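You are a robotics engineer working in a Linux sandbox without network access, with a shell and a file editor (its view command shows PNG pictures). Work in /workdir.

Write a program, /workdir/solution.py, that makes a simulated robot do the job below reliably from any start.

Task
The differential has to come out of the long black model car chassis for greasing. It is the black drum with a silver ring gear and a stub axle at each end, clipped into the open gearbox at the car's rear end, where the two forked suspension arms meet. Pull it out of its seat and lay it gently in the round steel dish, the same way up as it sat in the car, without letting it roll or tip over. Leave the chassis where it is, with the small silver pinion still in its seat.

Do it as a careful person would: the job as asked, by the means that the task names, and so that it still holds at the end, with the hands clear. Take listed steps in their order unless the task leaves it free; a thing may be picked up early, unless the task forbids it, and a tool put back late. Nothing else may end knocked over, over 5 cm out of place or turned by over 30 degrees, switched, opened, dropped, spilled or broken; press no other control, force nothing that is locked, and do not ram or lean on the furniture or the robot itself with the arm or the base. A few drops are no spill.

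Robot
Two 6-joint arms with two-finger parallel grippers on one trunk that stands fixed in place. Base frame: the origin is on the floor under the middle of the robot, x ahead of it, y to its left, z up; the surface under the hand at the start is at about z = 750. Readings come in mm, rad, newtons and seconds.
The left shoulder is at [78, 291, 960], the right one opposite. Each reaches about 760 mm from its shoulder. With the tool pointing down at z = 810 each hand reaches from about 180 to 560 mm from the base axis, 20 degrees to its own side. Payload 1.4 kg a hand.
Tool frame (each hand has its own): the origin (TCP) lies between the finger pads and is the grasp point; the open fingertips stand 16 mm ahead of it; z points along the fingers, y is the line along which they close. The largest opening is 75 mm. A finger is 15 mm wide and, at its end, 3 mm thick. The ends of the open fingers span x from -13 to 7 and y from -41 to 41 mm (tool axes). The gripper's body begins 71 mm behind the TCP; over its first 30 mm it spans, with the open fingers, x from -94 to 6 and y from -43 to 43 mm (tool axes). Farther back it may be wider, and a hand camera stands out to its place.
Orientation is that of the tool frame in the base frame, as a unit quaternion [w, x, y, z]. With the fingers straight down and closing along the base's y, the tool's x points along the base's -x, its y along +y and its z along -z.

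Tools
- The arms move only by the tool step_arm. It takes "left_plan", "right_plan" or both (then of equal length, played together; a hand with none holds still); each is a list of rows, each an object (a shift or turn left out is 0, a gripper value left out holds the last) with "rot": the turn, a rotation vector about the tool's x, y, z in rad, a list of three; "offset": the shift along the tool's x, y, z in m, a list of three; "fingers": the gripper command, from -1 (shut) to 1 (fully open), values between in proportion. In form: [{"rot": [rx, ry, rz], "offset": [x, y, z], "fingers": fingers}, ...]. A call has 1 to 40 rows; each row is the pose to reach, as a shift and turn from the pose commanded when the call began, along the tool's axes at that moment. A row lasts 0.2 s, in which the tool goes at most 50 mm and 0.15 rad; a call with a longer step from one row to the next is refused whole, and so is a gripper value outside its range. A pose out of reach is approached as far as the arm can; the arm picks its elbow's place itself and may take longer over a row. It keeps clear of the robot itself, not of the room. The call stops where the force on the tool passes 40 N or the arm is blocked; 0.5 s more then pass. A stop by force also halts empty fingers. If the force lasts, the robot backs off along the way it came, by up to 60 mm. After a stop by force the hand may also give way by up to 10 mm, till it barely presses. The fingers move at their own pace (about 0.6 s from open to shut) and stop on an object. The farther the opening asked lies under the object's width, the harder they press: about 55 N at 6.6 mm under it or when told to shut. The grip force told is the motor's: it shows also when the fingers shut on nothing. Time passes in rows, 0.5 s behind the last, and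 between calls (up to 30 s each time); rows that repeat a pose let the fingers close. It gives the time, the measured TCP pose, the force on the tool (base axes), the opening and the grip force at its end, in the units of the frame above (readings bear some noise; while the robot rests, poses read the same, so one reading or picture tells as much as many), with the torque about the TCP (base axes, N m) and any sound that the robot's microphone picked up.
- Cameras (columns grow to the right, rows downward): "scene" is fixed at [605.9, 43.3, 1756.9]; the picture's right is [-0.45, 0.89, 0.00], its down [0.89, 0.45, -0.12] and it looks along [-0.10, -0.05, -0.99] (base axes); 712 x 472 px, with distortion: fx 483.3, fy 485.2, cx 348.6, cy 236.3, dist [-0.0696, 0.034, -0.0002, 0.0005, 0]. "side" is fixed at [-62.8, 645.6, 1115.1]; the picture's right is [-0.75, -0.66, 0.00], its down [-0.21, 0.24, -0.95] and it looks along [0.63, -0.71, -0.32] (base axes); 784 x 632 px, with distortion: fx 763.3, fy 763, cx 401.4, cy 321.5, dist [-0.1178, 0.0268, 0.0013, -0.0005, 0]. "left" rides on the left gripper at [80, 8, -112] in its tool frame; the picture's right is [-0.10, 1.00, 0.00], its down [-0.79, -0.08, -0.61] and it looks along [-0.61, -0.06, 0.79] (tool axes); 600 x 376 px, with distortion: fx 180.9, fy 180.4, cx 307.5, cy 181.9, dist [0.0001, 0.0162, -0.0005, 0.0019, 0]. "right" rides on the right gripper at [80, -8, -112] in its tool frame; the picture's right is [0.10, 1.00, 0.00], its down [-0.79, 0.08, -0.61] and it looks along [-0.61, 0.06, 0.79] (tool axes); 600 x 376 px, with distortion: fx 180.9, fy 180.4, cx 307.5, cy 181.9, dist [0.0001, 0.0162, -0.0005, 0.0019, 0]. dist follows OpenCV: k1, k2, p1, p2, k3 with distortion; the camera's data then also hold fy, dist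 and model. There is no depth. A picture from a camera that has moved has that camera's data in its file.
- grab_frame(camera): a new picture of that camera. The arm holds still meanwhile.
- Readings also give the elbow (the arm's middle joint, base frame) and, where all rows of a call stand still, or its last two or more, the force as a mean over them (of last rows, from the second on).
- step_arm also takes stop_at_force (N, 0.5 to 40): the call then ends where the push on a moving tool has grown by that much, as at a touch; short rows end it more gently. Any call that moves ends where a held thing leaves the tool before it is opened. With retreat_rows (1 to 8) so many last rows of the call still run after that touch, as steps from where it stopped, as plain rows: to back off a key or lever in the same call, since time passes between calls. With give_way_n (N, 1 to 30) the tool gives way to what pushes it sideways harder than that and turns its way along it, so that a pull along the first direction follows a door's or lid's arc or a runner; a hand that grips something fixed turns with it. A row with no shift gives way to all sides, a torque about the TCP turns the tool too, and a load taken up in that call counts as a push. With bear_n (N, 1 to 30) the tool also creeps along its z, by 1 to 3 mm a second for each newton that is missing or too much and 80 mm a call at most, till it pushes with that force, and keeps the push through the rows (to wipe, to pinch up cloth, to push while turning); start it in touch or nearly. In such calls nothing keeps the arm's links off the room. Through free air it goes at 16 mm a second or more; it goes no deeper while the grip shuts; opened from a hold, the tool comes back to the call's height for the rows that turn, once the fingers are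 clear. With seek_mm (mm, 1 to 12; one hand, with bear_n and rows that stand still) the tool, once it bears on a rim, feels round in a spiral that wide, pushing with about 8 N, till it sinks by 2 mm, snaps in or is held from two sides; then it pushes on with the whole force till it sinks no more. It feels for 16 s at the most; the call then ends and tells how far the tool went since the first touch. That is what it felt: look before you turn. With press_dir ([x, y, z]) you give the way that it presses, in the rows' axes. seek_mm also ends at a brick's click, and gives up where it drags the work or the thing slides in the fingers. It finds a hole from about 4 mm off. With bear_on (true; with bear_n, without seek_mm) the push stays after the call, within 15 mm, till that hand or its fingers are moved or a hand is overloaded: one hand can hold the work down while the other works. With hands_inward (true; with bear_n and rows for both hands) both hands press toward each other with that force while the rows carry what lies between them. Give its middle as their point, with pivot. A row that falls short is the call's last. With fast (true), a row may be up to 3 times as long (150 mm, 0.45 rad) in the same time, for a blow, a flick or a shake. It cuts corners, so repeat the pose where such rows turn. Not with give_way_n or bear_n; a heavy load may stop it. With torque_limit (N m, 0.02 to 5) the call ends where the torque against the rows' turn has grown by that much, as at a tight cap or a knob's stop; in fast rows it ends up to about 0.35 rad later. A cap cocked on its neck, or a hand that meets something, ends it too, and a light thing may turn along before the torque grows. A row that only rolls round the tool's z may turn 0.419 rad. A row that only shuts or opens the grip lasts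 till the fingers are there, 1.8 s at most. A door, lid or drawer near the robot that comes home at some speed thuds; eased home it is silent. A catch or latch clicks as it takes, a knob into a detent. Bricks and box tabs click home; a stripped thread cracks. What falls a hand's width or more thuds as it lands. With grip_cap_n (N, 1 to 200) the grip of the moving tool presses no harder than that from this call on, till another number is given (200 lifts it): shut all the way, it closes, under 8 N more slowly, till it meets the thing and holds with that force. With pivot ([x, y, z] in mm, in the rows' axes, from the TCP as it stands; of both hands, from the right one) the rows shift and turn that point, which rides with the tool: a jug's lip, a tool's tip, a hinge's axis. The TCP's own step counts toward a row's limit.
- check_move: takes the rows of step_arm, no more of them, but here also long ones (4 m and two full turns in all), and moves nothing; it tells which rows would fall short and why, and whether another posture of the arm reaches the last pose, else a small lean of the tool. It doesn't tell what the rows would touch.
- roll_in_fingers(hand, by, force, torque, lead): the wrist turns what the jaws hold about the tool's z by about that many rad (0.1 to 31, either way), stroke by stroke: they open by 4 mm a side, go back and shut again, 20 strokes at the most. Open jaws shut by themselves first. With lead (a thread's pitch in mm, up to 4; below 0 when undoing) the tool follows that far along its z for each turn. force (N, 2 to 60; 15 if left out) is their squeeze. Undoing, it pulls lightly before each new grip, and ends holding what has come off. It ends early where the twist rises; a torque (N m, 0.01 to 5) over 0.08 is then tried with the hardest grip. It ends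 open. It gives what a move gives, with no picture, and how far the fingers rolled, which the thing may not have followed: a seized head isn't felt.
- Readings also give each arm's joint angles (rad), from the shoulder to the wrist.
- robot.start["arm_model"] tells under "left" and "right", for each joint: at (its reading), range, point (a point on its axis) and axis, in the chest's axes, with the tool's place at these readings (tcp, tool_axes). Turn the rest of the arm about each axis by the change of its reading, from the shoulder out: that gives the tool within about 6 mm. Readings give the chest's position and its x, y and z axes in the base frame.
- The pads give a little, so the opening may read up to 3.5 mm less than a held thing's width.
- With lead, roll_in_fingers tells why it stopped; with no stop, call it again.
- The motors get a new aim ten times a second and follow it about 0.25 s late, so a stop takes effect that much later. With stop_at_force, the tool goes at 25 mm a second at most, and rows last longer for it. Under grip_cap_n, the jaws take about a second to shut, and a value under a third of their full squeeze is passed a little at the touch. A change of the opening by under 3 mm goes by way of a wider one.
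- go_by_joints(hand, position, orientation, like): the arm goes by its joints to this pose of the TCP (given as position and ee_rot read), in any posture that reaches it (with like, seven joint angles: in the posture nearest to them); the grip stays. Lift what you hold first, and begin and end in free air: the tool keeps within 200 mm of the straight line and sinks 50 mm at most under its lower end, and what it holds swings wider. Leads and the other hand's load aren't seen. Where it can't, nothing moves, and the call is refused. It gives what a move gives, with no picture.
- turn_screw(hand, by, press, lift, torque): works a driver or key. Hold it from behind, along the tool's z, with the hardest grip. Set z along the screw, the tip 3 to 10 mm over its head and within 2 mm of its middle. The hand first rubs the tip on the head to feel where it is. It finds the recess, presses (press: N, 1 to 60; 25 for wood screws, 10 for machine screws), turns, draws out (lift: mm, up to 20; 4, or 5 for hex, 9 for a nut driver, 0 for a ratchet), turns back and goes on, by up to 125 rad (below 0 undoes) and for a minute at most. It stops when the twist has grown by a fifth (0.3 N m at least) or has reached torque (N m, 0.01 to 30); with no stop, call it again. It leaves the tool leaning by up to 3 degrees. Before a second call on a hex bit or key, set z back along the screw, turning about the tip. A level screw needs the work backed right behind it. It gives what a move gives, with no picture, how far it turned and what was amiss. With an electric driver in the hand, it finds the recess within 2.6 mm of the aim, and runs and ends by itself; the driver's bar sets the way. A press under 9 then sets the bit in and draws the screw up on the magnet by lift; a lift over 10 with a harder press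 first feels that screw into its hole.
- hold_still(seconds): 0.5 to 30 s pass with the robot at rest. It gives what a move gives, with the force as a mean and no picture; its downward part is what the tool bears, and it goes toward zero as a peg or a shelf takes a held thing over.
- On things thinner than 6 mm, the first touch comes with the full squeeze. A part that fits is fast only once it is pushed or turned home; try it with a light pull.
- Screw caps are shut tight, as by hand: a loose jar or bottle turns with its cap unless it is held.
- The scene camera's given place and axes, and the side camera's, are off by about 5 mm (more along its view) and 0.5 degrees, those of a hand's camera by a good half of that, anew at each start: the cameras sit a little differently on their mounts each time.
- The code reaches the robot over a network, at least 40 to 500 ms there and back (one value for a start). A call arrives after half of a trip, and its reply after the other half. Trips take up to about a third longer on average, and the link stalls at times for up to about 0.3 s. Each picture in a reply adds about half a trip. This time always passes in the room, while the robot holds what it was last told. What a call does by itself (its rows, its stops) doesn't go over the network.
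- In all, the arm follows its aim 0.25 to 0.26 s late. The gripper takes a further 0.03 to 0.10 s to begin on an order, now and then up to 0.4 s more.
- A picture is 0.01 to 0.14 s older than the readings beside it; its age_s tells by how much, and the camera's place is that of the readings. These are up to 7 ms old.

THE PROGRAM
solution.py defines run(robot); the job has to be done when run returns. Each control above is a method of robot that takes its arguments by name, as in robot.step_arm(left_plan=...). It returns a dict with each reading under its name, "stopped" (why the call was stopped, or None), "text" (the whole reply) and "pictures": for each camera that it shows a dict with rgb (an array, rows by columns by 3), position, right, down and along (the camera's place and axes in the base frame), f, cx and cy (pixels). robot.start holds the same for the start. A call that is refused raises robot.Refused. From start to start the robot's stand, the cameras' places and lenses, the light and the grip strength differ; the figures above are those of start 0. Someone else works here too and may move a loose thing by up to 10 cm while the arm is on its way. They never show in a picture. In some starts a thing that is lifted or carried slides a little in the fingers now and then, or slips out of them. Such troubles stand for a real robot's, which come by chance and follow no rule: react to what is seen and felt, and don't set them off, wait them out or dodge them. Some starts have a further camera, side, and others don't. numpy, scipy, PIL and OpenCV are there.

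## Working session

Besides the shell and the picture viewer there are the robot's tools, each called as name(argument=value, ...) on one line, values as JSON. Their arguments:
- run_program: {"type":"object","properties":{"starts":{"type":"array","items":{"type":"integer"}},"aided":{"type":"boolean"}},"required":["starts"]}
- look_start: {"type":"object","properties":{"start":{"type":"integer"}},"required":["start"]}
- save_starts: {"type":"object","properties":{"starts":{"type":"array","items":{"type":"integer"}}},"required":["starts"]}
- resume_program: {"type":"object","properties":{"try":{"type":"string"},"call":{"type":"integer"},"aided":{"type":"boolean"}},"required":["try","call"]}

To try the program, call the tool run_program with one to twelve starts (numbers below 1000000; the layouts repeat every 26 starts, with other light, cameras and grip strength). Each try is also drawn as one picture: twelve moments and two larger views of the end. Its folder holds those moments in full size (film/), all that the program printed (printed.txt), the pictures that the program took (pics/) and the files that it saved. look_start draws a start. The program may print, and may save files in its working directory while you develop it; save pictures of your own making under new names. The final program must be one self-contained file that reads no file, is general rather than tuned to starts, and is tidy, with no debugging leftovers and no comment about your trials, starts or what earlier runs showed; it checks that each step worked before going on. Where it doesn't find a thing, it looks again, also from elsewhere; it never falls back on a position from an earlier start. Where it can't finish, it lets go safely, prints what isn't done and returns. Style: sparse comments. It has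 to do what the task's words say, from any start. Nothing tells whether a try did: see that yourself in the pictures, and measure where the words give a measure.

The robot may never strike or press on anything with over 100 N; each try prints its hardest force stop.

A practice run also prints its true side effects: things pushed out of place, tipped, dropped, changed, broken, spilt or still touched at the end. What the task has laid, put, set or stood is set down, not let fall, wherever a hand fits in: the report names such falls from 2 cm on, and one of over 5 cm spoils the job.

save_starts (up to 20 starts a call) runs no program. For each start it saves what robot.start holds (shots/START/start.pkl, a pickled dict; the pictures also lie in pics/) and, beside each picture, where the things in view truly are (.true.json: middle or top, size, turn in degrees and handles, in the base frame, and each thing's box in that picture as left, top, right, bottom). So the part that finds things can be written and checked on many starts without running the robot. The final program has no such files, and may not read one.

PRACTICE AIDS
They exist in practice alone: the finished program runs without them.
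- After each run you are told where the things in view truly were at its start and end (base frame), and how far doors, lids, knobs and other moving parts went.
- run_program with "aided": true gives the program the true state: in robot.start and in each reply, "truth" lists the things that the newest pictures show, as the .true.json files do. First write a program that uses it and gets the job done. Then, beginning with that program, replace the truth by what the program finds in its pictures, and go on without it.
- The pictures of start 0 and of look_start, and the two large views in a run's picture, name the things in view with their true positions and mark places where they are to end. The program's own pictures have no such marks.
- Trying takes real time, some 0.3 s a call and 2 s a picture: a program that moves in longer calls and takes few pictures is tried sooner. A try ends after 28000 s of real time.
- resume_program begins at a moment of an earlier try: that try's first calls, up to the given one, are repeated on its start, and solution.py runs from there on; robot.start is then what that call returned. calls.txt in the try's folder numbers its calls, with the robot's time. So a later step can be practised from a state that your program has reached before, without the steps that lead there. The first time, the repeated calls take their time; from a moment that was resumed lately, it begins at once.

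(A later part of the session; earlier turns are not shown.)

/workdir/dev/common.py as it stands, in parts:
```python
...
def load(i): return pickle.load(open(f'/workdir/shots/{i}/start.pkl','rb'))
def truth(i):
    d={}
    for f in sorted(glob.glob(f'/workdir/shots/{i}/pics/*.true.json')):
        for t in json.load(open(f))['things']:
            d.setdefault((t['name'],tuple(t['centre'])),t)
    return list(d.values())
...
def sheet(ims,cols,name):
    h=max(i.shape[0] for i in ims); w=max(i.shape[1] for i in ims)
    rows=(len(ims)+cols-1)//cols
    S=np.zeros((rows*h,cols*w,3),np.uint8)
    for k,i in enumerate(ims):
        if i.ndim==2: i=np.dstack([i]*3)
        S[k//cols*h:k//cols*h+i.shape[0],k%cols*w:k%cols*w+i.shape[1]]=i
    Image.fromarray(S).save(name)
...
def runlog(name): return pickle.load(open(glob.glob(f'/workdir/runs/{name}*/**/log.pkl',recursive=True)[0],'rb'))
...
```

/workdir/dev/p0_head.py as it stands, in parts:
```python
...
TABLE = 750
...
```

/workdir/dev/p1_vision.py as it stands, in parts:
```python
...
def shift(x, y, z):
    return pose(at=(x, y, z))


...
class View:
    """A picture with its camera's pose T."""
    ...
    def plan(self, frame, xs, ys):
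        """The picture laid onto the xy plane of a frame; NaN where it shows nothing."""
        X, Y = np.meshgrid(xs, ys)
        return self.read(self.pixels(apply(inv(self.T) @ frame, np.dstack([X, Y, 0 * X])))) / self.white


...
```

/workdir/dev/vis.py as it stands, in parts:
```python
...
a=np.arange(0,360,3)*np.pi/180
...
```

```bash
cd /workdir/dev; cat p3_job.py
```

```text
PARK = {'left': shift(290, 330, 880) @ turn('z', 70) @ DOWN, 'right': shift(270, -200, 880) @ turn('z', -60) @ DOWN}
# Tool poses in the frame of the differential: the left hand grips the axle's ends, the right one
# presses its shut fingers on the block behind the gearbox.
GRIP = turn('y', -20) @ DOWN @ shift(-1, 0, -9)
HOLD = shift(-35, -2, 5) @ turn('z', 31) @ turn('y', -58) @ turn('z', -88) @ DOWN @ shift(0, 0, -FINGERTIP)
WAIT = shift(-35, -90, 35) @ HOLD
GRIP_GAP = 69
# In the dish it lies on its ring gear and the far stub axle, so it is put down partly tilted.
LAY = shift(0, 3, 0) @ turn('x', 9)
# Lying so, it rolls like a cone: by about this many degrees for each that its axle swings.
ROLL_PER_YAW = -3


class Job:
    """Each step gives the next one, or None when the job is done."""

    def __init__(self, robot):
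        self.robot = robot
        self.left, self.right = Arm(robot, 'left'), Arm(robot, 'right')
        self.troubles = 0
        self.held = None  # the left tool in the differential's frame, while that is carried
        self.loose = None  # the differential's last known frame, once it is out of its seat
        self.seated = True
        self.dish = None
        self.roll_known = True

    def do(self):
        self.get_ready()
        step = self.pull_out
        for _ in range(40):
            try:
                step = step()
            except (Trouble, self.robot.Refused) as trouble:
                self.troubles += 1
                if self.troubles > 8:
                    raise
                print(f'Trying again, as {trouble}.')
                note('TROUBLE', trouble, truth=1)  # DBG
                self.draw_back()
                step = self.lay_down if self.held is not None else self.pull_out if self.seated else self.find_loose
            if step is None:
                return self.check_chassis()
        raise Trouble('the differential does not stay upright in the dish')

    def get_ready(self):
        for arm in (self.left, self.right):
            arm.move(PARK[arm.side], gap=OPEN)
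            for offset in ((40, 0, 0), (0, -40, -20), (0, 40, -20)):
                if arm.calibrate():
                    break
                arm.move(shift(*offset) @ PARK[arm.side])
        self.park()

    def park(self):
        for arm in (self.left, self.right):
            if apart(arm.aim, PARK[arm.side]) > 1:
                arm.move(PARK[arm.side])

    def fixed_view(self, camera='scene'):
        return View(self.robot.grab_frame(camera=camera)['pictures'][camera])

    def views(self):
        for camera in ('scene', 'side'):
            if camera in self.robot.start['pictures']:
                yield self.fixed_view(camera)
        back = self.left.aim
        for y in (260, 100):
            self.left.move(shift(330, y, 900) @ turn('y', -5) @ DOWN, 15)
            view = self.left.look()
            self.left.move(back, 15)
            yield view

    def survey(self, search, name):
        for view in self.views():
            found = search(view)
            if found is not None:
                note('found', name, SCORE, fmt(found))  # DBG
                return found
        raise Trouble(f'no camera finds the {name}')

    def find_dish(self):
        middle = shift(430, 150, RIM_HEIGHT)
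        self.dish = self.survey(lambda view: search_dish(view, middle, 330), 'dish')[:3, 3]

    def home_in(self, see, frame, target, stages):
        """Brings the left hand down on a target in stages, each until it is seen to be over it."""
        for height, slack in stages:
            for _ in range(8):
                self.left.steer(frame @ shift(0, 0, height) @ target(), 15 if height > 20 else 4)
                frame = see(frame)
                off = (inv(frame) @ self.left.pose @ inv(target()))[:3, 3]
                if norm(off[:2] * [0.7, 1]) < slack and off[2] - height < 2 + height / 3:
                    break
            else:
                raise Trouble('the left hand does not settle on its place')
        return frame

    def pull_out(self):
        left, right = self.left, self.right
        if self.loose is None:
            self.before = self.fixed_view()
        self.find_dish()
        self.chassis = rough = self.survey(search_chassis, 'chassis')
        higher = 12 * (self.troubles % 3)

        right.move(rough @ shift(-10, -20, 90 + higher) @ HOLD, gap=0)
        block = right.find_chassis(rough)
        for height in (55, 25):
            right.steer(block @ shift(0, -5, height) @ HOLD)
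            block = right.see_chassis(block)
        right.steer(block @ WAIT, 25)

        left.move(rough @ shift(0, 0, 77 + higher) @ GRIP, gap=GRIP_GAP)
        seat = left.find_chassis(rough)
        self.skew = pose(seat[:3, :3] @ rough[:3, :3].T, seat[:3, 3] - rough[:3, 3])
        self.carry_height = seat[2, 3] + 35
        seat = self.home_in(left.see_chassis, seat, lambda: GRIP, ((47, 6),))
        note('seated', fit_differential(left.look(), seat, (1, 1, 2, 1, 1))[1])  # DBG
        if self.loose is not None and fit_differential(left.look(), seat, (1, 1, 2, 1, 1))[1] < -0.1:
            self.seated = False
            raise Trouble('the differential is not in its seat')
        seat = self.home_in(left.see_chassis, seat, lambda: GRIP, ((26, 2.5), (17, 1.5), (8, 2), (0, 1.8)))
        left.grip(0)
        if not left.holds_axle():
            raise Trouble("the fingers have missed the axle's ends")
        seat = left.see_chassis(seat)
        held = inv(seat) @ left.pose
        note('GRIP', left.gap, fmt(held @ inv(GRIP)))  # DBG

        if self.chassis_moved(10, 4):
            raise Trouble('the chassis has been moved')
        block, touch = self.hold_chassis(block)
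        self.loose = seat
        seat = self.unclip(seat, held)
        self.held, self.seated = held, False
        right.move(touch, 2)
        right.steer(block @ shift(-10, -10, 10) @ HOLD, 5)
        right.move(block @ WAIT)
        for _ in range(2):
            left.steer(seat @ shift(0, 0, 35) @ held, 6)
            seat = left.see_chassis(seat)
        self.carry_height = seat[2, 3] + 35
        right.move(PARK['right'])
        return self.lay_down

    def chassis_moved(self, distance, angle):
        was, now = self.chassis, search_chassis(self.fixed_view())
        note('again', SCORE['car'], fmt(inv(was) @ now) if now is not None else None)  # DBG
        if now is None:
            return False
        return apart(was, now) > distance or abs(yaw_of(inv(was) @ now)) > angle

    def hold_chassis(self, block):
        """Presses the chassis down with the right hand; gives its frame, and the aim of the first touch."""
        right = self.right
        for place in ((-15, -20, 16), (0, 0, 8)):
            right.steer(block @ shift(*place) @ HOLD)
            block = right.see_chassis(block)
        right.steer(block @ shift(0, 0, -5) @ HOLD, 3)
        touch = right.aim
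        right.play([touch @ right.flex([0, 0, -force]) for force in (1, 2, 3, 4, 5, 6, 6)])
        off = (inv(block) @ right.pose @ inv(HOLD))[:3, 3]
        note('PRESS', off.round(1))  # DBG
        if norm(off[:2]) > 12 or off[2] < -18:
            raise Trouble('the right hand has missed the block')
        return block, touch

    def unclip(self, seat, held):
        left = self.left
        gripped, low = left.aim, left.pose[2, 3]
        try:
            for _ in range(12):
                left.rise(4, 2)
                note('pull', round(left.pose[2, 3] - low, 1))  # DBG
                if left.pose[2, 3] > low + 5:
                    break
            else:
                raise Trouble('the differential does not come out')
            left.steer(seat @ shift(0, 0, 20) @ held, 4)
            seat = left.see_chassis(seat)
            if not left.holds_axle() or (inv(seat) @ left.pose @ inv(held))[2, 3] < 8:
                raise Trouble('the differential has not come out')
        except Trouble:
            if left.holds_axle():
                left.move(gripped, 2)
            raise
        return seat

    def see_dish(self, guess):
        """The dish's frame; also follows the differential, should it slide in the fingers."""
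        left = self.left
        if not left.holds_axle():
            raise Trouble('the differential has slipped out')
        view = left.look()
        carried = left.pose @ inv(self.held)
        seen, score = fit_differential(view, carried, (2, 1, 2, 1, 1))
        if score > 0.3:
            slide, ray = seen[:3, 3] - carried[:3, 3], unit(carried[:3, 3] - view.T[:3, 3])
            self.held = inv(shift(*(slide - ray * (slide @ ray))) @ carried) @ left.pose
        view.hide(apply(inv(left.mount) @ inv(self.held), list(product((-8, 8), (-31, 31), (-8, 8)))))
        return left.see_dish(view, guess)

    def plan_lay(self):
        """The dish's frame turned so that the arm reaches, and the differential's pose in it, as upright as can be."""
        flip = 180 * (self.held[1, 1] < 0)
        for roll in sorted(range(-180, 180, 6), key=abs):
            lay = LAY @ turn('y', roll)
            if -20 < -roll_of(lay @ self.held @ DOWN) < 36:
                for yaw in (0, -30, 30, -60, 60, 90):
                    dish = shift(*self.dish) @ self.skew @ turn('z', yaw + flip)
                    if self.left.reaches(*[shift(x, 0, z) @ dish @ lay @ self.held for x, z in ((0, 42), (-12, -20))]):
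                        note('yaw', yaw, flip, roll)  # DBG
                        return dish, lay
        raise Trouble('the dish is out of reach')

    def lay_down(self):
        left = self.left
        if self.dish is None:
            self.find_dish()
        dish, lay = self.plan_lay()
        left.steer(shift(0, 0, self.carry_height - dish[2, 3]) @ dish @ lay @ self.held, 9)
        dish = self.see_dish(dish)
        dish = self.home_in(self.see_dish, dish, lambda: lay @ self.held, ((28, 6), (14, 3), (6, 3)))
        left.touch_down((dish @ lay @ self.held)[2, 3])
        dish = self.see_dish(dish)
        laid = inv(dish) @ left.pose @ inv(self.held)
        note('laid', fmt(laid), truth=1)  # DBG
        if norm(laid[:2, 3]) > 16 or laid[2, 3] > 8:
            raise Trouble("the differential has not come down on the dish's floor")
        self.loose, self.held = dish @ laid, None
        left.grip(OPEN)
        left.move(dish @ shift(0, -3, 14) @ inv(dish) @ left.aim, 3)
        left.rise(40)
        return self.inspect(dish)

    def inspect(self, dish):
        view = self.left.look()
        dish = self.left.see_dish(view, dish)
        self.dish = dish[:3, 3] - self.skew[:3, 3]
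        seen, score = fit_differential(view, self.loose @ turn('x', 8), (7, 7, 4, 25, 5))
        if score < 0.3:
            raise Trouble('the differential is not where it was laid')
        self.came_to_rest(seen)
        inside = (inv(dish) @ self.loose)[:3, 3]
        if norm(inside[:2]) > 25 or inside[2] > 8:
            return self.pick_up
        if not self.roll_known or abs(roll_of(self.loose)) > 18:
            self.read_roll()
            if abs(roll_of(self.loose)) > 12:
                return self.pick_up
        self.left.rise(30)
        self.park()
        return None

    def came_to_rest(self, frame):
        """Reckons how far the differential has rolled since it was let go."""
        rolled = ROLL_PER_YAW * wrap(yaw_of(frame) - yaw_of(self.loose))
        self.loose = frame @ turn('y', roll_of(self.loose) + rolled)
        note('rest', fmt(frame), 'rolled', rolled, roll_of(self.loose), truth=1)  # DBG

    def follow(self, frame, view=None, slack=4):
        seen, score = fit_differential(view or self.left.look(), frame, (slack, slack, slack, slack, slack))
        if score < 0.05:
            raise Trouble('the left camera has lost the differential')
        self.loose = seen @ turn('y', roll_of(self.loose))
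        return seen

    def read_roll(self):
        """Passes the camera over the lying differential to look through the slots in its stubs."""
        left, frame, sights = self.left, unrolled(self.loose), []
        flip = turn('z', 180 * (frame[:3, 1] @ left.pose[:3, 1] < 0))
        for lean, x in ((22, -40), (15, -15), (5, 0), (-5, 20), (-15, 40), (-15, 70), (-20, 95)):
            place = frame @ flip @ shift(x, 0, 44) @ turn('y', -lean) @ DOWN
            if left.reaches(place):
                left.steer(place, 20)
                view = left.look()
                frame = self.follow(frame, view)
                sights.append(slot_light(view, frame))
        self.loose = frame @ turn('y', fit_roll(sights, roll_of(self.loose)))
        note('ROLL', [(round(a), *l.round(2).tolist()) for a, l in sights], roll_of(self.loose), truth=1)  # DBG

    def find_loose(self):
        left = self.left
        self.roll_known = False
        self.robot.hold_still(seconds=2)
        last = np.r_[self.loose[:2, 3] - self.skew[:2, 3], LYING_HEIGHT + 5]
        places = search_changes(self.before, self.fixed_view(), shift(*last))
        note('changes', np.round(places).tolist(), SCORE['heat'], truth=1)  # DBG
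        best = (None, 0.12)
        for place, yaw in product(places + [last], (0, -50)):
            guess = shift(*place + self.skew[:3, 3])
            above = guess @ turn('z', yaw) @ shift(0, 0, 80 + 10 * (self.troubles % 2)) @ DOWN
            if best[1] < 0.45 and left.reaches(above):
                left.move(above, gap=OPEN)
                best = max(best, fit_differential(left.look(), guess @ turn('x', 17), (16, 16, 12, 180, 15)), key=lambda f: f[1])
        if best[0] is None:
            self.seated = True
            raise Trouble('the differential is not to be found')
        self.came_to_rest(best[0])
        return self.pick_up

    def plan_grip(self, frame):
        """A grip on the axle's ends that leaves the wrist room to turn the differential upright."""
        for flip in sorted((0, 180), key=lambda flip: abs(wrap(yaw_of(frame) + flip + 10))):
            best = 5 - roll_of(self.loose) / 2 * (-1 if flip else 1)
            for lean in sorted(range(-16, 33, 6), key=lambda lean: abs(lean - best)):
                grip = turn('z', flip) @ turn('y', -lean) @ DOWN @ shift(0, 0, -10)
                if self.left.reaches(frame @ shift(0, 0, 50) @ grip, shift(-10, 0, -12) @ frame @ grip):
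                    note('plan grip', flip, lean)  # DBG
                    return grip
        raise Trouble('the differential lies out of reach')

    def pick_up(self):
        left, frame = self.left, unrolled(self.loose)
        grip = self.plan_grip(frame)
        left.move(frame @ shift(0, 0, 60) @ grip, gap=OPEN - 2)
        frame = self.follow(frame, slack=10)
        frame = self.home_in(self.follow, frame, lambda: grip, ((40, 6), (22, 3), (10, 2.5)))
        for _ in range(2):
            left.steer(frame @ shift(0, 0, -1) @ grip, 3)
        left.grip(0)
        note('PICK', left.gap, fmt(inv(frame) @ left.pose @ inv(grip)), truth=1)  # DBG
        if not left.holds_axle():
            raise Trouble("the fingers have missed the axle's ends")
        self.held = turn('y', -roll_of(self.loose)) @ grip
        self.lift()
        return self.lay_down

    def lift(self):
        """Raises the carried differential to the height at which it clears the chassis and the dish."""
        for _ in range(2):
            height = (self.left.pose @ inv(self.held))[2, 3]
            self.left.rise(max(self.carry_height - height, 0), 6)

    def draw_back(self):
        """Brings the hands clear after trouble."""
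        left, right = self.left, self.right
        if apart(right.aim, PARK['right']) > 50:
            right.move(shift(-10, -15, 25) @ right.aim, 5)
            right.move(shift(-25, -75, 15) @ right.aim)
            right.move(PARK['right'])
        if self.held is not None:
            if left.holds_axle():
                self.lift()
                self.dish = None
                return
            self.loose, self.held = left.pose @ inv(self.held), None
        left.grip(max(left.gap, GRIP_GAP))
        left.rise(np.clip(PARK['left'][2, 3] - left.aim[2, 3], 0, 60), 8)
        self.park()

    def check_chassis(self):
        view = self.fixed_view()
        note('end', truth=1)  # DBG

    def give_up(self):
        pass


def run(robot):
    job = Job(robot)
    try:
        job.do()
    except (Trouble, robot.Refused) as trouble:
        print(f'Not done: {trouble}.')
        job.give_up()
```

```bash
cd /workdir; grep -v " car \| pull \| lower " runs/022_start19/notes.txt | cut -c1-200; cat runs/022_start19/printed.txt | tail -30; cat dev/vis.py
```

```text
3.1 cal left 0.99 [-0.1, 0.0, 0.1, -2.3, 3.3, -0.9] 
6.5 cal right 0.99 [-0.1, 0.1, 0.1, 2.0, 0.9, -0.2] 
6.5 found dish {'dish': np.float32(0.7889879)} [0.0, 0.0, 0.0, 322.0, 200.0, 770.0] 
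6.5 found chassis {'dish': np.float32(0.7889879), 'car': 0.9028151035308838} [0.0, 0.0, 0.0, 452.0, 20.0, 782.0] 
28.1 diff 0.2 [0.7, -0.1, 1.6, 0.3, -0.2, 1.3] rise -1 
28.1 seated 0.2 
40.4 GRIP 61.5 [0.1, 0.0, -0.1, -0.1, -0.1, 0.2] 
40.4 again 0.79 [0.0, 0.0, 0.0, 0.0, 0.0, 0.0] 
50.8 PRESS [-0.4 -1.5 -6.1] 
55.5 !! ['heard: pop'] None 
80.5 yaw 0 0 0 
85.0 !! [] stopped in row 17 (left hand): the held thing left the tool; the commanded pose is now the measured one 
85.0 TROUBLE the left arm stopped: stopped in row 17 (left hand): the held thing left the tool; the commanded pose is now the measured one TRUE [273 105 764] yaw 158 rise 17 roll -116
95.7 changes [[274.0, 110.0, 769.0], [444.0, 34.0, 769.0]] [0.367000013589859, 0.050999999046325684] TRUE [271 106 764] yaw 155 rise 16 roll -110
99.8 diff 0.47 [-0.9, 41.9, 154.5, -6.4, -6.5, -7.7] rise 13 
99.8 rest [3.3, 18.7, 159.1, 271.0, 97.0, 766.0] rolled -471.21 -112.63 TRUE [271 106 764] yaw 155 rise 16 roll -110
99.8 plan grip 180 -16 
104.8 diff 0.6 [3.8, -0.4, -1.5, 4.3, -2.7, 0.2] rise 17 
107.3 diff 0.61 [1.0, -0.1, -0.2, 0.5, -0.1, 0.7] rise 18 
109.9 diff 0.58 [0.7, -0.2, -0.5, 0.9, 2.0, 0.1] rise 18 
112.7 diff 0.61 [-7.4, 0.5, 1.9, 1.2, 0.7, 1.8] rise 11 
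115.3 diff 0.72 [2.2, -0.1, -0.4, -0.9, 0.0, -0.3] rise 13 
117.8 diff 0.71 [0.7, -0.1, -0.3, -0.3, -1.4, 0.4] rise 14 
120.5 diff 0.66 [1.7, -0.1, -0.3, -0.6, 0.2, -0.5] rise 16 
127.2 PICK 61.2 [0.4, 0.5, -0.4, -2.1, 1.5, 0.9] TRUE [270 104 764] yaw 156 rise 16 roll -109
131.7 yaw -30 180 -66 
135.8 diff 0.64 [0.1, 0.2, 1.1, 3.0, 1.2, -3.1] rise 10 
135.8 dish 0.68 0.61 [5.9, 8.4, 61.8] [-0.1, -2.2, 0.0, -1.1, -5.1, -0.6] 
138.7 diff 0.66 [1.4, 0.0, 0.1, 0.7, 0.2, 0.3] rise 11 
138.7 dish 0.62 0.55 [3.8, 0.5, 43.8] [0.2, -1.9, -0.0, -0.0, -0.8, -0.2] 
142.2 diff 0.57 [0.2, 0.0, 0.1, 0.8, -0.1, 0.0] rise 10 
142.2 dish 0.48 0.5 [3.7, 0.3, 25.0] [-0.2, -1.9, 0.0, 0.2, 0.2, -0.5] 
145.2 diff 0.57 [-0.7, 0.3, 1.9, -0.5, -0.4, -0.3] rise 9 
145.2 dish 0.45 0.54 [2.2, -0.1, 18.6] [0.1, -1.0, 0.0, 0.0, -0.4, 0.9] 
156.6 diff 0.63 [-1.6, 0.4, 2.5, 0.1, 0.1, -0.2] rise 8 
156.6 dish 0.42 0.58 [-2.3, -0.8, 12.9] [0.0, -1.9, 0.0, 0.3, 0.6, -0.8] 
156.6 laid [7.9, -64.6, -5.8, -5.9, 2.4, 0.4] TRUE [337 193 769] yaw 150 rise 9 roll -54
163.9 dish 0.66 0.72 [6.8, -1.2, 61.4] [-0.1, -1.8, 0.0, -1.2, -0.6, 0.3] 
163.9 diff 0.61 [1.1, -1.3, -5.1, -1.4, -4.6, 0.7] rise 15 
163.9 rest [4.7, 20.4, 152.7, 335.5, 195.0, 775.1] rolled -6.02 -68.64 TRUE [338 197 768] yaw 148 rise 15 roll -51
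167.3 diff 0.59 [1.3, -0.5, -1.7, 2.4, -3.1, -0.0] rise 16 
170.2 diff 0.66 [2.7, -0.9, -2.9, -0.7, 2.7, -1.2] rise 19 
173.2 diff 0.6 [-3.6, 0.7, 2.3, 0.6, 0.6, -0.5] rise 15 
176.1 diff 0.59 [-3.1, 0.1, 0.5, -0.9, 0.6, -0.2] rise 12 
179.1 diff 0.63 [2.5, -0.2, -0.8, -1.1, 1.5, -1.7] rise 14 
182.0 diff 0.68 [-2.5, -0.3, -1.3, -1.1, 1.5, -1.1] rise 12 
182.0 ROLL [(52, 0.0, 0.0), (43, 0.0, 0.11999999731779099), (29, 0.0, 0.009999999776482582), (16, 0.0, 0.0), (3, 0.05999999865889549, 0.0), (-7, 0.0, 0.019999999552965164)] -59.64 TRUE [338 197 768] y
182.0 plan grip 180 -16 
185.5 diff 0.64 [3.5, 0.3, 1.0, 2.0, -5.7, 1.6] rise 15 
188.1 diff 0.57 [-4.7, 0.2, 1.0, 0.7, -0.1, -0.0] rise 11 
190.7 diff 0.61 [5.1, -0.2, -0.9, 0.1, 3.0, -0.5] rise 16 
193.7 diff 0.59 [-5.2, 0.2, 0.7, 0.3, -0.3, 0.1] rise 11 
201.2 PICK 20.1 [-0.4, 0.5, -0.1, -1.2, -1.7, -2.4] TRUE [361 189 769] yaw 149 rise 13 roll -100
201.2 TROUBLE the fingers have missed the axle's ends TRUE [361 189 769] yaw 149 rise 13 roll -100
212.7 changes [[357.0, 191.0, 769.0], [295.0, 165.0, 769.0], [443.0, 33.0, 769.0]] [0.2759999930858612, 0.07100000232458115, 0.028999999165534973, 0.014000000432133675] TRUE [361 189 768] yaw 155 rise
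216.9 diff 0.42 [-0.7, 43.1, 153.6, -1.0, 0.8, -2.6] rise 14 
222.3 diff 0.53 [-0.4, 44.4, 152.3, -1.9, 1.2, -2.3] rise 15 
222.3 rest [4.0, 21.4, 157.4, 358.8, 184.5, 773.4] rolled -21.24 -80.87 TRUE [361 189 768] yaw 155 rise 16 roll -109
222.3 plan grip 180 -16 
227.3 diff 0.62 [0.0, -0.0, -0.1, 1.7, -3.8, -3.7] rise 15 
229.9 diff 0.66 [1.5, -0.0, -0.1, 0.3, 1.3, 0.7] rise 16 
232.4 diff 0.63 [1.9, -0.2, -0.5, 1.0, 1.6, -0.2] rise 18 
235.4 diff 0.62 [0.7, -0.1, -0.2, -0.1, 0.0, 0.0] rise 19 
238.1 diff 0.67 [1.8, 0.5, 1.3, -1.0, -0.0, 0.6] rise 21 
240.8 diff 0.64 [7.1, 6.4, 13.8, -1.7, 2.0, 5.3] rise 28 
247.9 PICK 34.0 [1.2, 0.7, -0.3, 1.1, -0.2, -12.4] TRUE [365 186 769] yaw -140 rise 1 roll 144
247.9 TROUBLE the fingers have missed the axle's ends TRUE [365 186 769] yaw -140 rise 1 roll 144
259.3 changes [[263.0, 164.0, 769.0], [343.0, 206.0, 769.0], [279.0, 228.0, 769.0]] [0.33000001311302185, 0.20800000429153442, 0.1589999943971634, 0.03500000014901161, 0.014000000432133675, 0.01400000
263.4 diff -0.01 [10.8, 36.8, 83.1, 47.3, 53.1, 3.5] rise 30 
268.6 diff -0.23 [-16.2, 8.6, 61.5, 60.4, 8.6, 4.5] rise -1 
273.8 diff 0.32 [1.4, -40.3, -121.6, 14.0, 1.0, -7.8] rise 19 
279.0 diff 0.41 [-3.0, -31.5, -124.6, 11.5, 1.2, -4.7] rise 11 
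284.3 diff -0.04 [10.3, 39.5, 89.2, 47.1, 55.6, 1.3] rise 30 
289.6 diff -0.15 [-15.4, 10.0, 69.8, 58.2, 4.2, 6.6] rise 0 
295.0 diff 0.44 [-0.7, -35.7, -121.8, 2.1, 10.9, -12.3] rise 15 
300.4 diff 0.5 [-2.8, -32.1, -125.0, -0.6, 10.4, -10.1] rise 11 
300.4 rest [6.3, -13.3, -128.5, 358.1, 197.9, 768.6] rolled -169.85 109.27 TRUE [360 203 764] yaw -130 rise 16 roll 125
300.4 plan grip 180 32 
307.4 diff 0.04 [7.2, -1.2, -4.5, -16.2, 9.2, -7.0] rise 18 
307.4 TROUBLE the left camera has lost the differential TRUE [360 203 764] yaw -130 rise 16 roll 125
317.8 changes [[263.0, 164.0, 769.0], [343.0, 206.0, 769.0], [279.0, 228.0, 769.0]] [0.3230000138282776, 0.2070000022649765, 0.16200000047683716, 0.03200000151991844, 0.013000000268220901] TRUE [360 2
321.9 diff -0.01 [10.5, 36.9, 83.8, 49.3, 50.7, 1.4] rise 30 
327.3 diff -0.21 [8.1, 29.5, 73.6, 47.7, 12.9, 6.3] rise 26 
332.7 diff 0.36 [1.9, -41.4, -121.7, 15.5, -0.4, -9.3] rise 20 
338.1 diff 0.55 [-2.2, -33.2, -124.3, 12.5, -0.8, -6.5] rise 12 
338.1 rest [6.9, -14.4, -127.9, 358.5, 199.0, 768.7] rolled -1.4 107.87 TRUE [360 203 764] yaw -130 rise 16 roll 125
338.1 plan grip 180 32 
345.2 diff 0.04 [6.0, -1.4, -4.8, -15.3, 9.6, -7.9] rise 18 
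345.2 TROUBLE the left camera has lost the differential TRUE [360 203 764] yaw -130 rise 16 roll 125
355.4 changes [[263.0, 164.0, 769.0], [343.0, 208.0, 769.0], [279.0, 228.0, 769.0]] [0.32499998807907104, 0.20999999344348907, 0.16300000250339508, 0.03200000151991844, 0.014999999664723873] TRUE [360
359.6 diff -0.02 [17.7, 46.7, 84.9, 48.8, 52.7, 2.3] rise 40 
365.0 diff -0.24 [-16.3, 8.8, 63.9, 60.6, 7.1, 2.7] rise -1 
370.4 diff 0.3 [1.5, -40.5, -121.6, 15.6, -1.5, -8.6] rise 19 
375.7 diff 0.43 [-2.9, -31.8, -124.6, 11.7, -1.0, -4.7] rise 11 
381.0 diff -0.26 [12.0, 27.9, 63.1, 43.6, 4.2, 13.0] rise 30 
386.4 diff -0.17 [-15.4, 10.1, 70.4, 58.3, 4.5, 6.5] rise 0 
391.6 diff 0.39 [0.4, -38.2, -122.0, 2.5, -1.1, -7.3] rise 17 
396.8 diff 0.46 [-1.8, -34.1, -124.7, 0.7, -2.7, -6.7] rise 13 
396.8 rest [7.3, -15.3, -128.5, 359.2, 198.3, 768.0] rolled 1.86 109.74 TRUE [360 203 764] yaw -130 rise 16 roll 125
396.8 plan grip 180 32 
403.8 diff 0.01 [6.3, -1.4, -4.8, -16.6, 9.3, -7.5] rise 19 
403.8 TROUBLE the left camera has lost the differential TRUE [360 203 764] yaw -130 rise 16 roll 125
414.0 changes [[264.0, 163.0, 769.0], [344.0, 207.0, 769.0], [278.0, 227.0, 769.0]] [0.3230000138282776, 0.20800000429153442, 0.16200000047683716, 0.03099999949336052, 0.014000000432133675] TRUE [360 
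418.1 diff -0.01 [9.5, 36.8, 86.0, 45.4, 52.3, 4.0] rise 29 
423.3 diff -0.23 [11.2, 31.7, 72.1, 46.2, 14.1, 5.2] rise 30 
428.5 diff 0.35 [1.7, -41.0, -121.8, 13.7, -0.6, -8.0] rise 20 
433.6 diff 0.51 [-2.5, -32.6, -124.3, 10.8, -0.4, -4.9] rise 12 
433.6 rest [6.7, -13.9, -127.8, 358.1, 199.3, 770.4] rolled -2.3 107.43 TRUE [360 203 764] yaw -130 rise 16 roll 125
433.6 plan grip 180 32 
440.4 diff 0.04 [7.1, -1.5, -5.4, -15.1, 10.1, -9.4] rise 19 
440.4 TROUBLE the left camera has lost the differential TRUE [360 203 764] yaw -130 rise 16 roll 125
450.6 changes [[263.0, 164.0, 769.0], [343.0, 208.0, 769.0], [279.0, 228.0, 769.0]] [0.32600000500679016, 0.20900000631809235, 0.16300000250339508, 0.03200000151991844, 0.014000000432133675] TRUE [360
454.7 diff -0.44 [13.8, 35.8, 75.4, 22.6, -10.6, 3.0] rise 33 
459.9 diff -0.23 [-16.2, 9.0, 65.2, 60.3, 9.7, 5.4] rise -1 
465.1 diff 0.34 [1.6, -40.9, -122.0, 16.3, -2.2, -9.1] rise 20 
470.3 diff 0.44 [-2.6, -32.4, -124.5, 12.9, -1.8, -5.4] rise 12 
475.4 diff -0.04 [9.1, 38.2, 89.7, 45.9, 55.0, 2.4] rise 29 
480.6 diff -0.14 [-15.6, 9.9, 70.4, 58.6, 3.7, 6.9] rise 0 
485.7 diff 0.4 [0.5, -38.3, -122.1, 2.9, -1.4, -7.3] rise 17 
490.8 diff 0.44 [-3.7, -30.2, -125.7, 0.8, -1.6, -5.2] rise 10 
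490.8 rest [6.5, -13.6, -128.1, 358.9, 199.2, 769.5] rolled 0.57 108.01 TRUE [360 203 764] yaw -130 rise 16 roll 125
490.8 plan grip 180 32 
497.5 diff 0.07 [6.6, -1.3, -4.6, -14.6, 9.2, -8.8] rise 18 
500.2 diff -0.13 [2.5, -1.5, -4.2, -3.8, 0.7, 0.2] rise 21 
500.2 TROUBLE the left camera has lost the differential TRUE [360 203 764] yaw -130 rise 16 roll 125
510.7 changes [[263.0, 164.0, 769.0], [343.0, 206.0, 769.0], [279.0, 228.0, 769.0]] [0.2980000078678131, 0.20399999618530273, 0.15299999713897705, 0.03200000151991844, 0.014999999664723873] TRUE [360 
514.8 diff -0.01 [8.0, 33.4, 82.4, 47.1, 50.9, 4.2] rise 27 
519.9 diff -0.23 [11.7, 32.6, 73.1, 46.7, 12.9, 5.2] rise 31 
525.0 diff 0.37 [1.9, -41.3, -121.7, 14.8, -0.3, -9.1] rise 20 
530.1 diff 0.5 [-2.2, -33.2, -124.3, 11.9, -0.4, -5.7] rise 12 
530.1 rest [6.9, -14.4, -128.0, 358.4, 199.1, 769.7] rolled -14.22 93.78 TRUE [360 203 764] yaw -130 rise 16 roll 125
530.1 plan grip 180 32 
536.7 diff 0.03 [6.7, -1.4, -5.0, -14.7, 10.0, -8.6] rise 19 
Trying again, as the left arm stopped: stopped in row 17 (left hand): the held thing left the tool; the commanded pose is now the measured one.
Trying again, as the fingers have missed the axle's ends.
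Trying again, as the fingers have missed the axle's ends.
Trying again, as the left camera has lost the differential.
Trying again, as the left camera has lost the differential.
Trying again, as the left camera has lost the differential.
Trying again, as the left camera has lost the differential.
Trying again, as the left camera has lost the differential.
Not done: the left camera has lost the differential.
from common import *
import time
exec(open('/workdir/dev/p0_head.py').read()+open('/workdir/dev/p1_vision.py').read())
np.set_printoptions(suppress=True,precision=1,linewidth=170)
def show(v,T,M,inl=None,r=90,k=3):
    uv,n=outline(v,T,M); c=np.median(uv,0); o=crop(v.lens['rgb'],c,r,k,0.7).copy()
    for i,p in enumerate((uv-c+r)*k):
        if abs(p).max()<3000: cv2.circle(o,tuple(int(a*16) for a in p),16,(0,255,0) if inl is None or inl[i] else (255,0,0),-1,cv2.LINE_AA,4)
    return o
a=np.arange(0,360,3)*np.pi/180
RIM=np.c_[RIM_RADIUS*np.cos(a),RIM_RADIUS*np.sin(a),0*a,np.sin(a),-np.cos(a),0*a,0*a]
CAR=edge_points(np.load('/workdir/dev/S1.npy'))
def looks(name):
    """(note, view) pairs"""
    L=runlog(name); out=[]; last=None
    for e in L:
        if e['kind']=='grab_frame': last=e
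        if e['kind']=='note' and 'T' in e: out.append((e,View(last['reply']['pictures'][last['args']['camera']])))
    return out
def full(v,T,M,inl=None,k=1.5):
    o=cv2.resize((255*(v.lens['rgb']/255.)**.7).astype(np.uint8),None,fx=k,fy=k,interpolation=cv2.INTER_CUBIC)
    uv,n=outline(v,T,M)
    if inl is None:
        q,ok=(faint_edges if M is RIM else dark_edges)(v,uv,n,2); inl=ok&(norm(q-uv,axis=1)<1)
    for i,p in enumerate((uv+.5)*k-.5):
        if abs(p).max()<3000: cv2.circle(o,tuple(int(a*16) for a in p),14,(0,255,0) if inl[i] else (255,0,0),-1,cv2.LINE_AA,4)
    return o
FE=np.load('/workdir/dev/fingers.npy')
def qp(r,side):
    w,x,y,z=r[side+'_ee_rot']; return pose(Rotation.from_quat([x,y,z,w]).as_matrix(),r[side+'_position'])
def mask(v,mount,gap,side):
    m=[1,1 if side=='left' else -1,1]
    for c,sg in zip(FE,(-1,1)): v.hide(apply(inv(mount),(c+[0,sg*gap/2,0])*m))
    v.hide(apply(inv(mount),list(product((-94,6),(-55,55),(-62,-100)))))
    return v
def oldviews():
    out=[]
    for run in ('005_start0','007_start0'):
        for e in runlog(run):
            if e['kind']=='pic' and 'T' in e and e['tag']!='up':
                v=mask(View(e['reply']['pictures'][e['cam']]),e['mount'],e['arm'][e['cam']+'_finger_gap'],e['cam']); out.append((run+e['tag'],e['cam'],v,e['T']))
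    return out
def newviews(run,kind='car'):
    out=[]
    for e in runlog(run):
        if e['kind'] in('start','step_arm'): rd=e['reply']
        if e['kind']=='grab_frame': last=e
        if e['kind']=='note' and 'T' in e and e['a'][0]==kind:
            cam=last['args']['camera']; out.append((run,cam,mask(View(last['reply']['pictures'][cam]),e['mount'],rd[cam+'_finger_gap'],cam),e['T']))
    return out
def true_diff(truth):
    g=get(truth,'crown gear')
    if not g: return None
    g=g[0]; y=-unit(np.array(g['axis'])); z=np.subtract(g['handles'][0],g['pivot']); z=unit(z-y*(z@y))
    return pose(np.c_[np.cross(y,z),y,z],g['pivot'])
```

```bash
cd /workdir; ls runs/022_start19 runs/022_start19/pics | head -60; cat dev/common.py; ls runs | tr '\n' ' '; ls shots | tr '\n' ' '; cat runs/022_start19/calls.txt | sed -n 60,100p | cut -c1-150
```

```text
runs/022_start19:
calls.txt
film
film.png
log.pkl
notes.txt
pics
printed.txt
solution.py

runs/022_start19/pics:
000_left.json
000_left.png
000_right.json
000_right.png
000_scene.json
000_scene.png
000_side.json
000_side.png
002_left.json
002_left.png
005_right.json
005_right.png
006_scene.json
006_scene.png
007_scene.json
007_scene.png
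008_scene.json
008_scene.png
010_right.json
010_right.png
013_right.json
013_right.png
015_right.json
015_right.png
019_left.json
019_left.png
021_left.json
021_left.png
022_left.json
022_left.png
025_left.json
025_left.png
027_left.json
027_left.png
030_left.json
030_left.png
032_left.json
032_left.png
034_left.json
034_left.png
036_scene.json
036_scene.png
038_right.json
038_right.png
040_right.json
040_right.png
053_left.json
053_left.png
060_left.json
import pickle, json, glob, numpy as np, cv2
from PIL import Image
def load(i): return pickle.load(open(f'/workdir/shots/{i}/start.pkl','rb'))
def truth(i):
    d={}
    for f in sorted(glob.glob(f'/workdir/shots/{i}/pics/*.true.json')):
        for t in json.load(open(f))['things']:
            d.setdefault((t['name'],tuple(t['centre'])),t)
    return list(d.values())
def get(ts,n): return [t for t in ts if t['name']==n]
def sheet(ims,cols,name):
    h=max(i.shape[0] for i in ims); w=max(i.shape[1] for i in ims)
    rows=(len(ims)+cols-1)//cols
    S=np.zeros((rows*h,cols*w,3),np.uint8)
    for k,i in enumerate(ims):
        if i.ndim==2: i=np.dstack([i]*3)
        S[k//cols*h:k//cols*h+i.shape[0],k%cols*w:k%cols*w+i.shape[1]]=i
    Image.fromarray(S).save(name)
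def project(c,P):
    P=np.atleast_2d(np.asarray(P,float))-np.asarray(c['position'])
    z=P@np.asarray(c['along']); x=P@np.asarray(c['right'])/z; y=P@np.asarray(c['down'])/z
    k1,k2,p1,p2,k3=c['dist']; r=x*x+y*y; g=1+k1*r+k2*r*r+k3*r**3
    xd=x*g+2*p1*x*y+p2*(r+2*x*x); yd=y*g+p1*(r+2*y*y)+2*p2*x*y
    return np.stack([c['f']*xd+c['cx'],c['fy']*yd+c['cy']],-1)
def crop(im,uv,r,k,gamma=0.55):
    M=np.array([[k,0,(r-uv[0])*k],[0,k,(r-uv[1])*k]],float)
    o=cv2.warpAffine(im,M,(int(2*r*k),int(2*r*k)),flags=cv2.INTER_CUBIC)
    return (255*(o/255.)**gamma).astype(np.uint8)
def runlog(name): return pickle.load(open(glob.glob(f'/workdir/runs/{name}*/**/log.pkl',recursive=True)[0],'rb'))
def zoom(im,x0,y0,x1,y1,k,gamma=0.6,grid=20):
    M=np.array([[k,0,-x0*k],[0,k,-y0*k]],float)
    o=cv2.warpAffine(im,M,(int((x1-x0)*k),int((y1-y0)*k)),flags=cv2.INTER_CUBIC)
    o=(255*(o/255.)**gamma).astype(np.uint8)
    if grid:
        for x in range(-(-x0//grid)*grid,x1,grid):
            cv2.line(o,(int((x-x0)*k),0),(int((x-x0)*k),8),(255,0,0),1); cv2.putText(o,str(x),(int((x-x0)*k)+2,20),0,0.4,(255,0,0),1)
        for y in range(-(-y0//grid)*grid,y1,grid):
            cv2.line(o,(0,int((y-y0)*k)),(8,int((y-y0)*k)),(255,0,0),1); cv2.putText(o,str(y),(10,int((y-y0)*k)+4),0,0.4,(255,0,0),1)
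    return o
002_start0 003_start0 003_start1 003_start2 003_start3 004_start2 005_start0 006_start1 007_start0 008_start1 008_start2 009_start1 009_start2 010_start0 010_start1 011_start0 012_start1 013_start0 014_start1 014_start2 014_start3 014_start4 015_start10 015_start11 015_start12 015_start5 015_start6 015_start7 015_start8 015_start9 016_start12 016_start13 016_start14 016_start15 016_start16 016_start17 016_start18 016_start19 016_start20 016_start7 017_start13 018_start13 019_start13 020_start13 021_start12 021_start19 021_start4 022_start19 0 1 10 11 12 2 3 4 5 6 7 8 9 60 96.5 s check_move
61 99.8 s step_arm
62 100.1 s grab_frame
63 102.7 s check_move
64 104.8 s step_arm
65 105.1 s grab_frame
66 107.3 s step_arm
67 107.7 s grab_frame
68 109.9 s step_arm
69 110.2 s grab_frame
70 112.7 s step_arm
71 113.0 s grab_frame
72 115.3 s step_arm
73 115.6 s grab_frame
74 117.8 s step_arm
75 118.2 s grab_frame
76 120.5 s step_arm
77 120.8 s grab_frame
78 123.5 s step_arm
79 125.1 s step_arm
80 127.2 s step_arm
81 130.2 s step_arm
82 131.7 s step_arm
83 132.0 s check_move
84 132.4 s check_move
85 135.8 s step_arm
86 136.2 s grab_frame
87 138.7 s step_arm
88 139.1 s grab_frame
89 142.2 s step_arm
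90 142.5 s grab_frame
91 145.2 s step_arm
92 145.5 s grab_frame
93 148.3 s step_arm
94 149.9 s step_arm
95 151.6 s step_arm
96 153.2 s step_arm
97 154.9 s step_arm
98 156.6 s step_arm
99 156.9 s grab_frame
100 160.1 s step_arm
```

```bash
cd /workdir/dev; cat > t.py <<'E'
from vis import *
ims=[]
for r in ('015_start5','015_start6','015_start7','016_start14','016_start18','022_start19'):
    L=runlog(r)
    sc=[e for e in L if e['kind']=='grab_frame' and e['args']['camera']=='scene']
    v=View(sc[0]['reply']['pictures']['scene'])
    xs,ys=np.arange(150,750,2),np.arange(-200,600,2)
    p=v.plan(shift(0,0,TABLE),xs,ys)
    ims.append((np.clip(np.nan_to_num(p)*180,0,255)).astype(np.uint8).T[::-1,::-1])
sheet(ims,3,'/tmp/a.png')
E
python3 t.py
```

```text
(no output)
```

View /tmp/a.png

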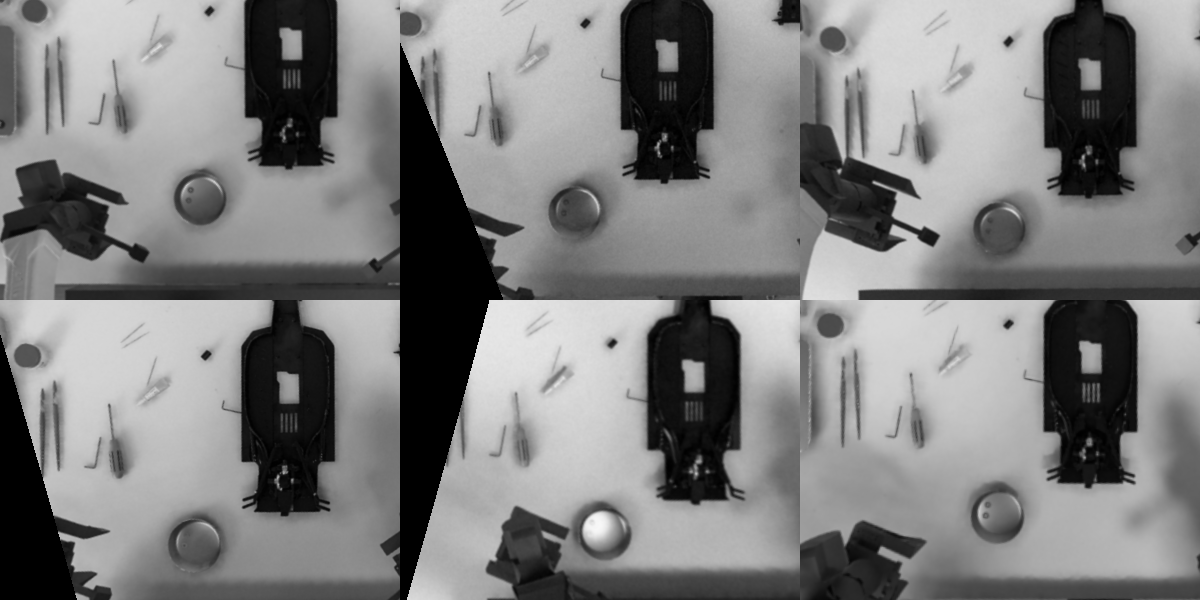

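```bash
cd /workdir/dev; python3 - <<'E'
from vis import *
S=np.load('S2.npy'); print(S.round(0)[(S[:,0]<70)])
s=load(0); print(s['arm_model']['left']['range'])
import json
for t in truth(0): print({k:v for k,v in t.items() if k in('name','centre','size','top')})
E
```

```text
[[-60. -55. -16. -60. -13. -15.   0.]
 [-60.  11. -15. -60.  51. -15.   0.]
 [-67.  -6.  -6. -67.   7.  -6.   0.]
 [-59.  62. -13. -48.  54. -13.   0.]
 [-48. -59. -13. -58. -68. -13.   0.]
 [-46.  55. -15. -33.  56. -18.   0.]
 [-33. -62. -17. -46. -61. -15.   0.]
 [  2.  56. -24.  30.  55. -28.   0.]
 [ 29.  56. -28.  37.  63. -28.   0.]
 [ 37.  63. -28.  37.  89. -29.  -0.]
 [ 37.  89. -27. 129.  90. -27.   0.]
 [ 30. -61. -27.   6. -61. -26.   0.]
 [ 39. -70. -29.  30. -62. -27.   0.]
 [ 38. -95. -29.  38. -69. -29.  -0.]
 [-48.  79.   0. -41.  60.   0.   3.]
 [-42.  60.  -1. -49.  78.  -1.   2.]
 [-34.  78.   0. -28.  59.   1.   2.]
 [-29.  59.  -1. -35.  78.  -1.   2.]
 [-53. -87.   3. -47. -68.   3.   2.]
 [-46. -69.   4. -53. -88.   4.   2.]
 [-40. -87.   3. -35. -69.   3.   2.]
 [-35. -70.   4. -40. -87.   4.   3.]]
[[-2.58309, 3.01942], [-1.53589, 2.05949], [0.0, 0.0], [0.03491, 3.05433], [-1.53589, 1.53589], [0.03491, 3.10669], [-2.05949, 2.05949]]
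{'name': 'model car chassis', 'centre': [642.0, 70.0, 766.0], 'size': [185.0, 508.0, 32.0]}
{'name': 'steel parts dish', 'centre': [330.0, 250.0, 760.0], 'size': [104.0, 101.0, 21.0]}
{'name': 'right suspension arm', 'centre': [452.0, 22.0, 779.0]}
{'name': 'steel washer', 'centre': [327.0, 276.0, 755.0], 'size': [11.0, 13.0, 1.0]}
{'name': 'steel washer', 'centre': [348.0, 272.0, 755.0], 'size': [11.0, 13.0, 1.0]}
{'name': 'differential', 'centre': [456.0, 72.0, 782.0], 'size': [36.0, 12.0, 12.0]}
{'name': 'crown gear', 'centre': [456.0, 75.0, 782.0]}
{'name': 'left suspension arm', 'centre': [453.0, 117.0, 777.0]}
{'name': 'pinion shaft', 'centre': [481.0, 71.0, 782.0]}
{'name': 'pinion in its bearings', 'centre': [482.0, 71.0, 782.0], 'size': [11.0, 9.0, 11.0]}
{'name': 'drive shaft', 'centre': [528.0, -290.0, 753.0], 'size': [64.0, 10.0, 6.0]}
{'name': 'drive shaft', 'centre': [550.0, -290.0, 753.0], 'size': [64.0, 10.0, 6.0]}
{'name': 'hub carrier', 'centre': [468.0, -364.0, 766.0], 'size': [20.0, 46.0, 33.0]}
{'name': '2 mm black hex key', 'centre': [600.0, 175.0, 751.0], 'size': [53.0, 18.0, 2.0]}
{'name': 'small screwdriver', 'centre': [535.0, 414.0, 758.0], 'size': [148.0, 19.0, 17.0]}
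{'name': 'hub carrier', 'centre': [467.0, -411.0, 766.0], 'size': [20.0, 46.0, 33.0]}
```

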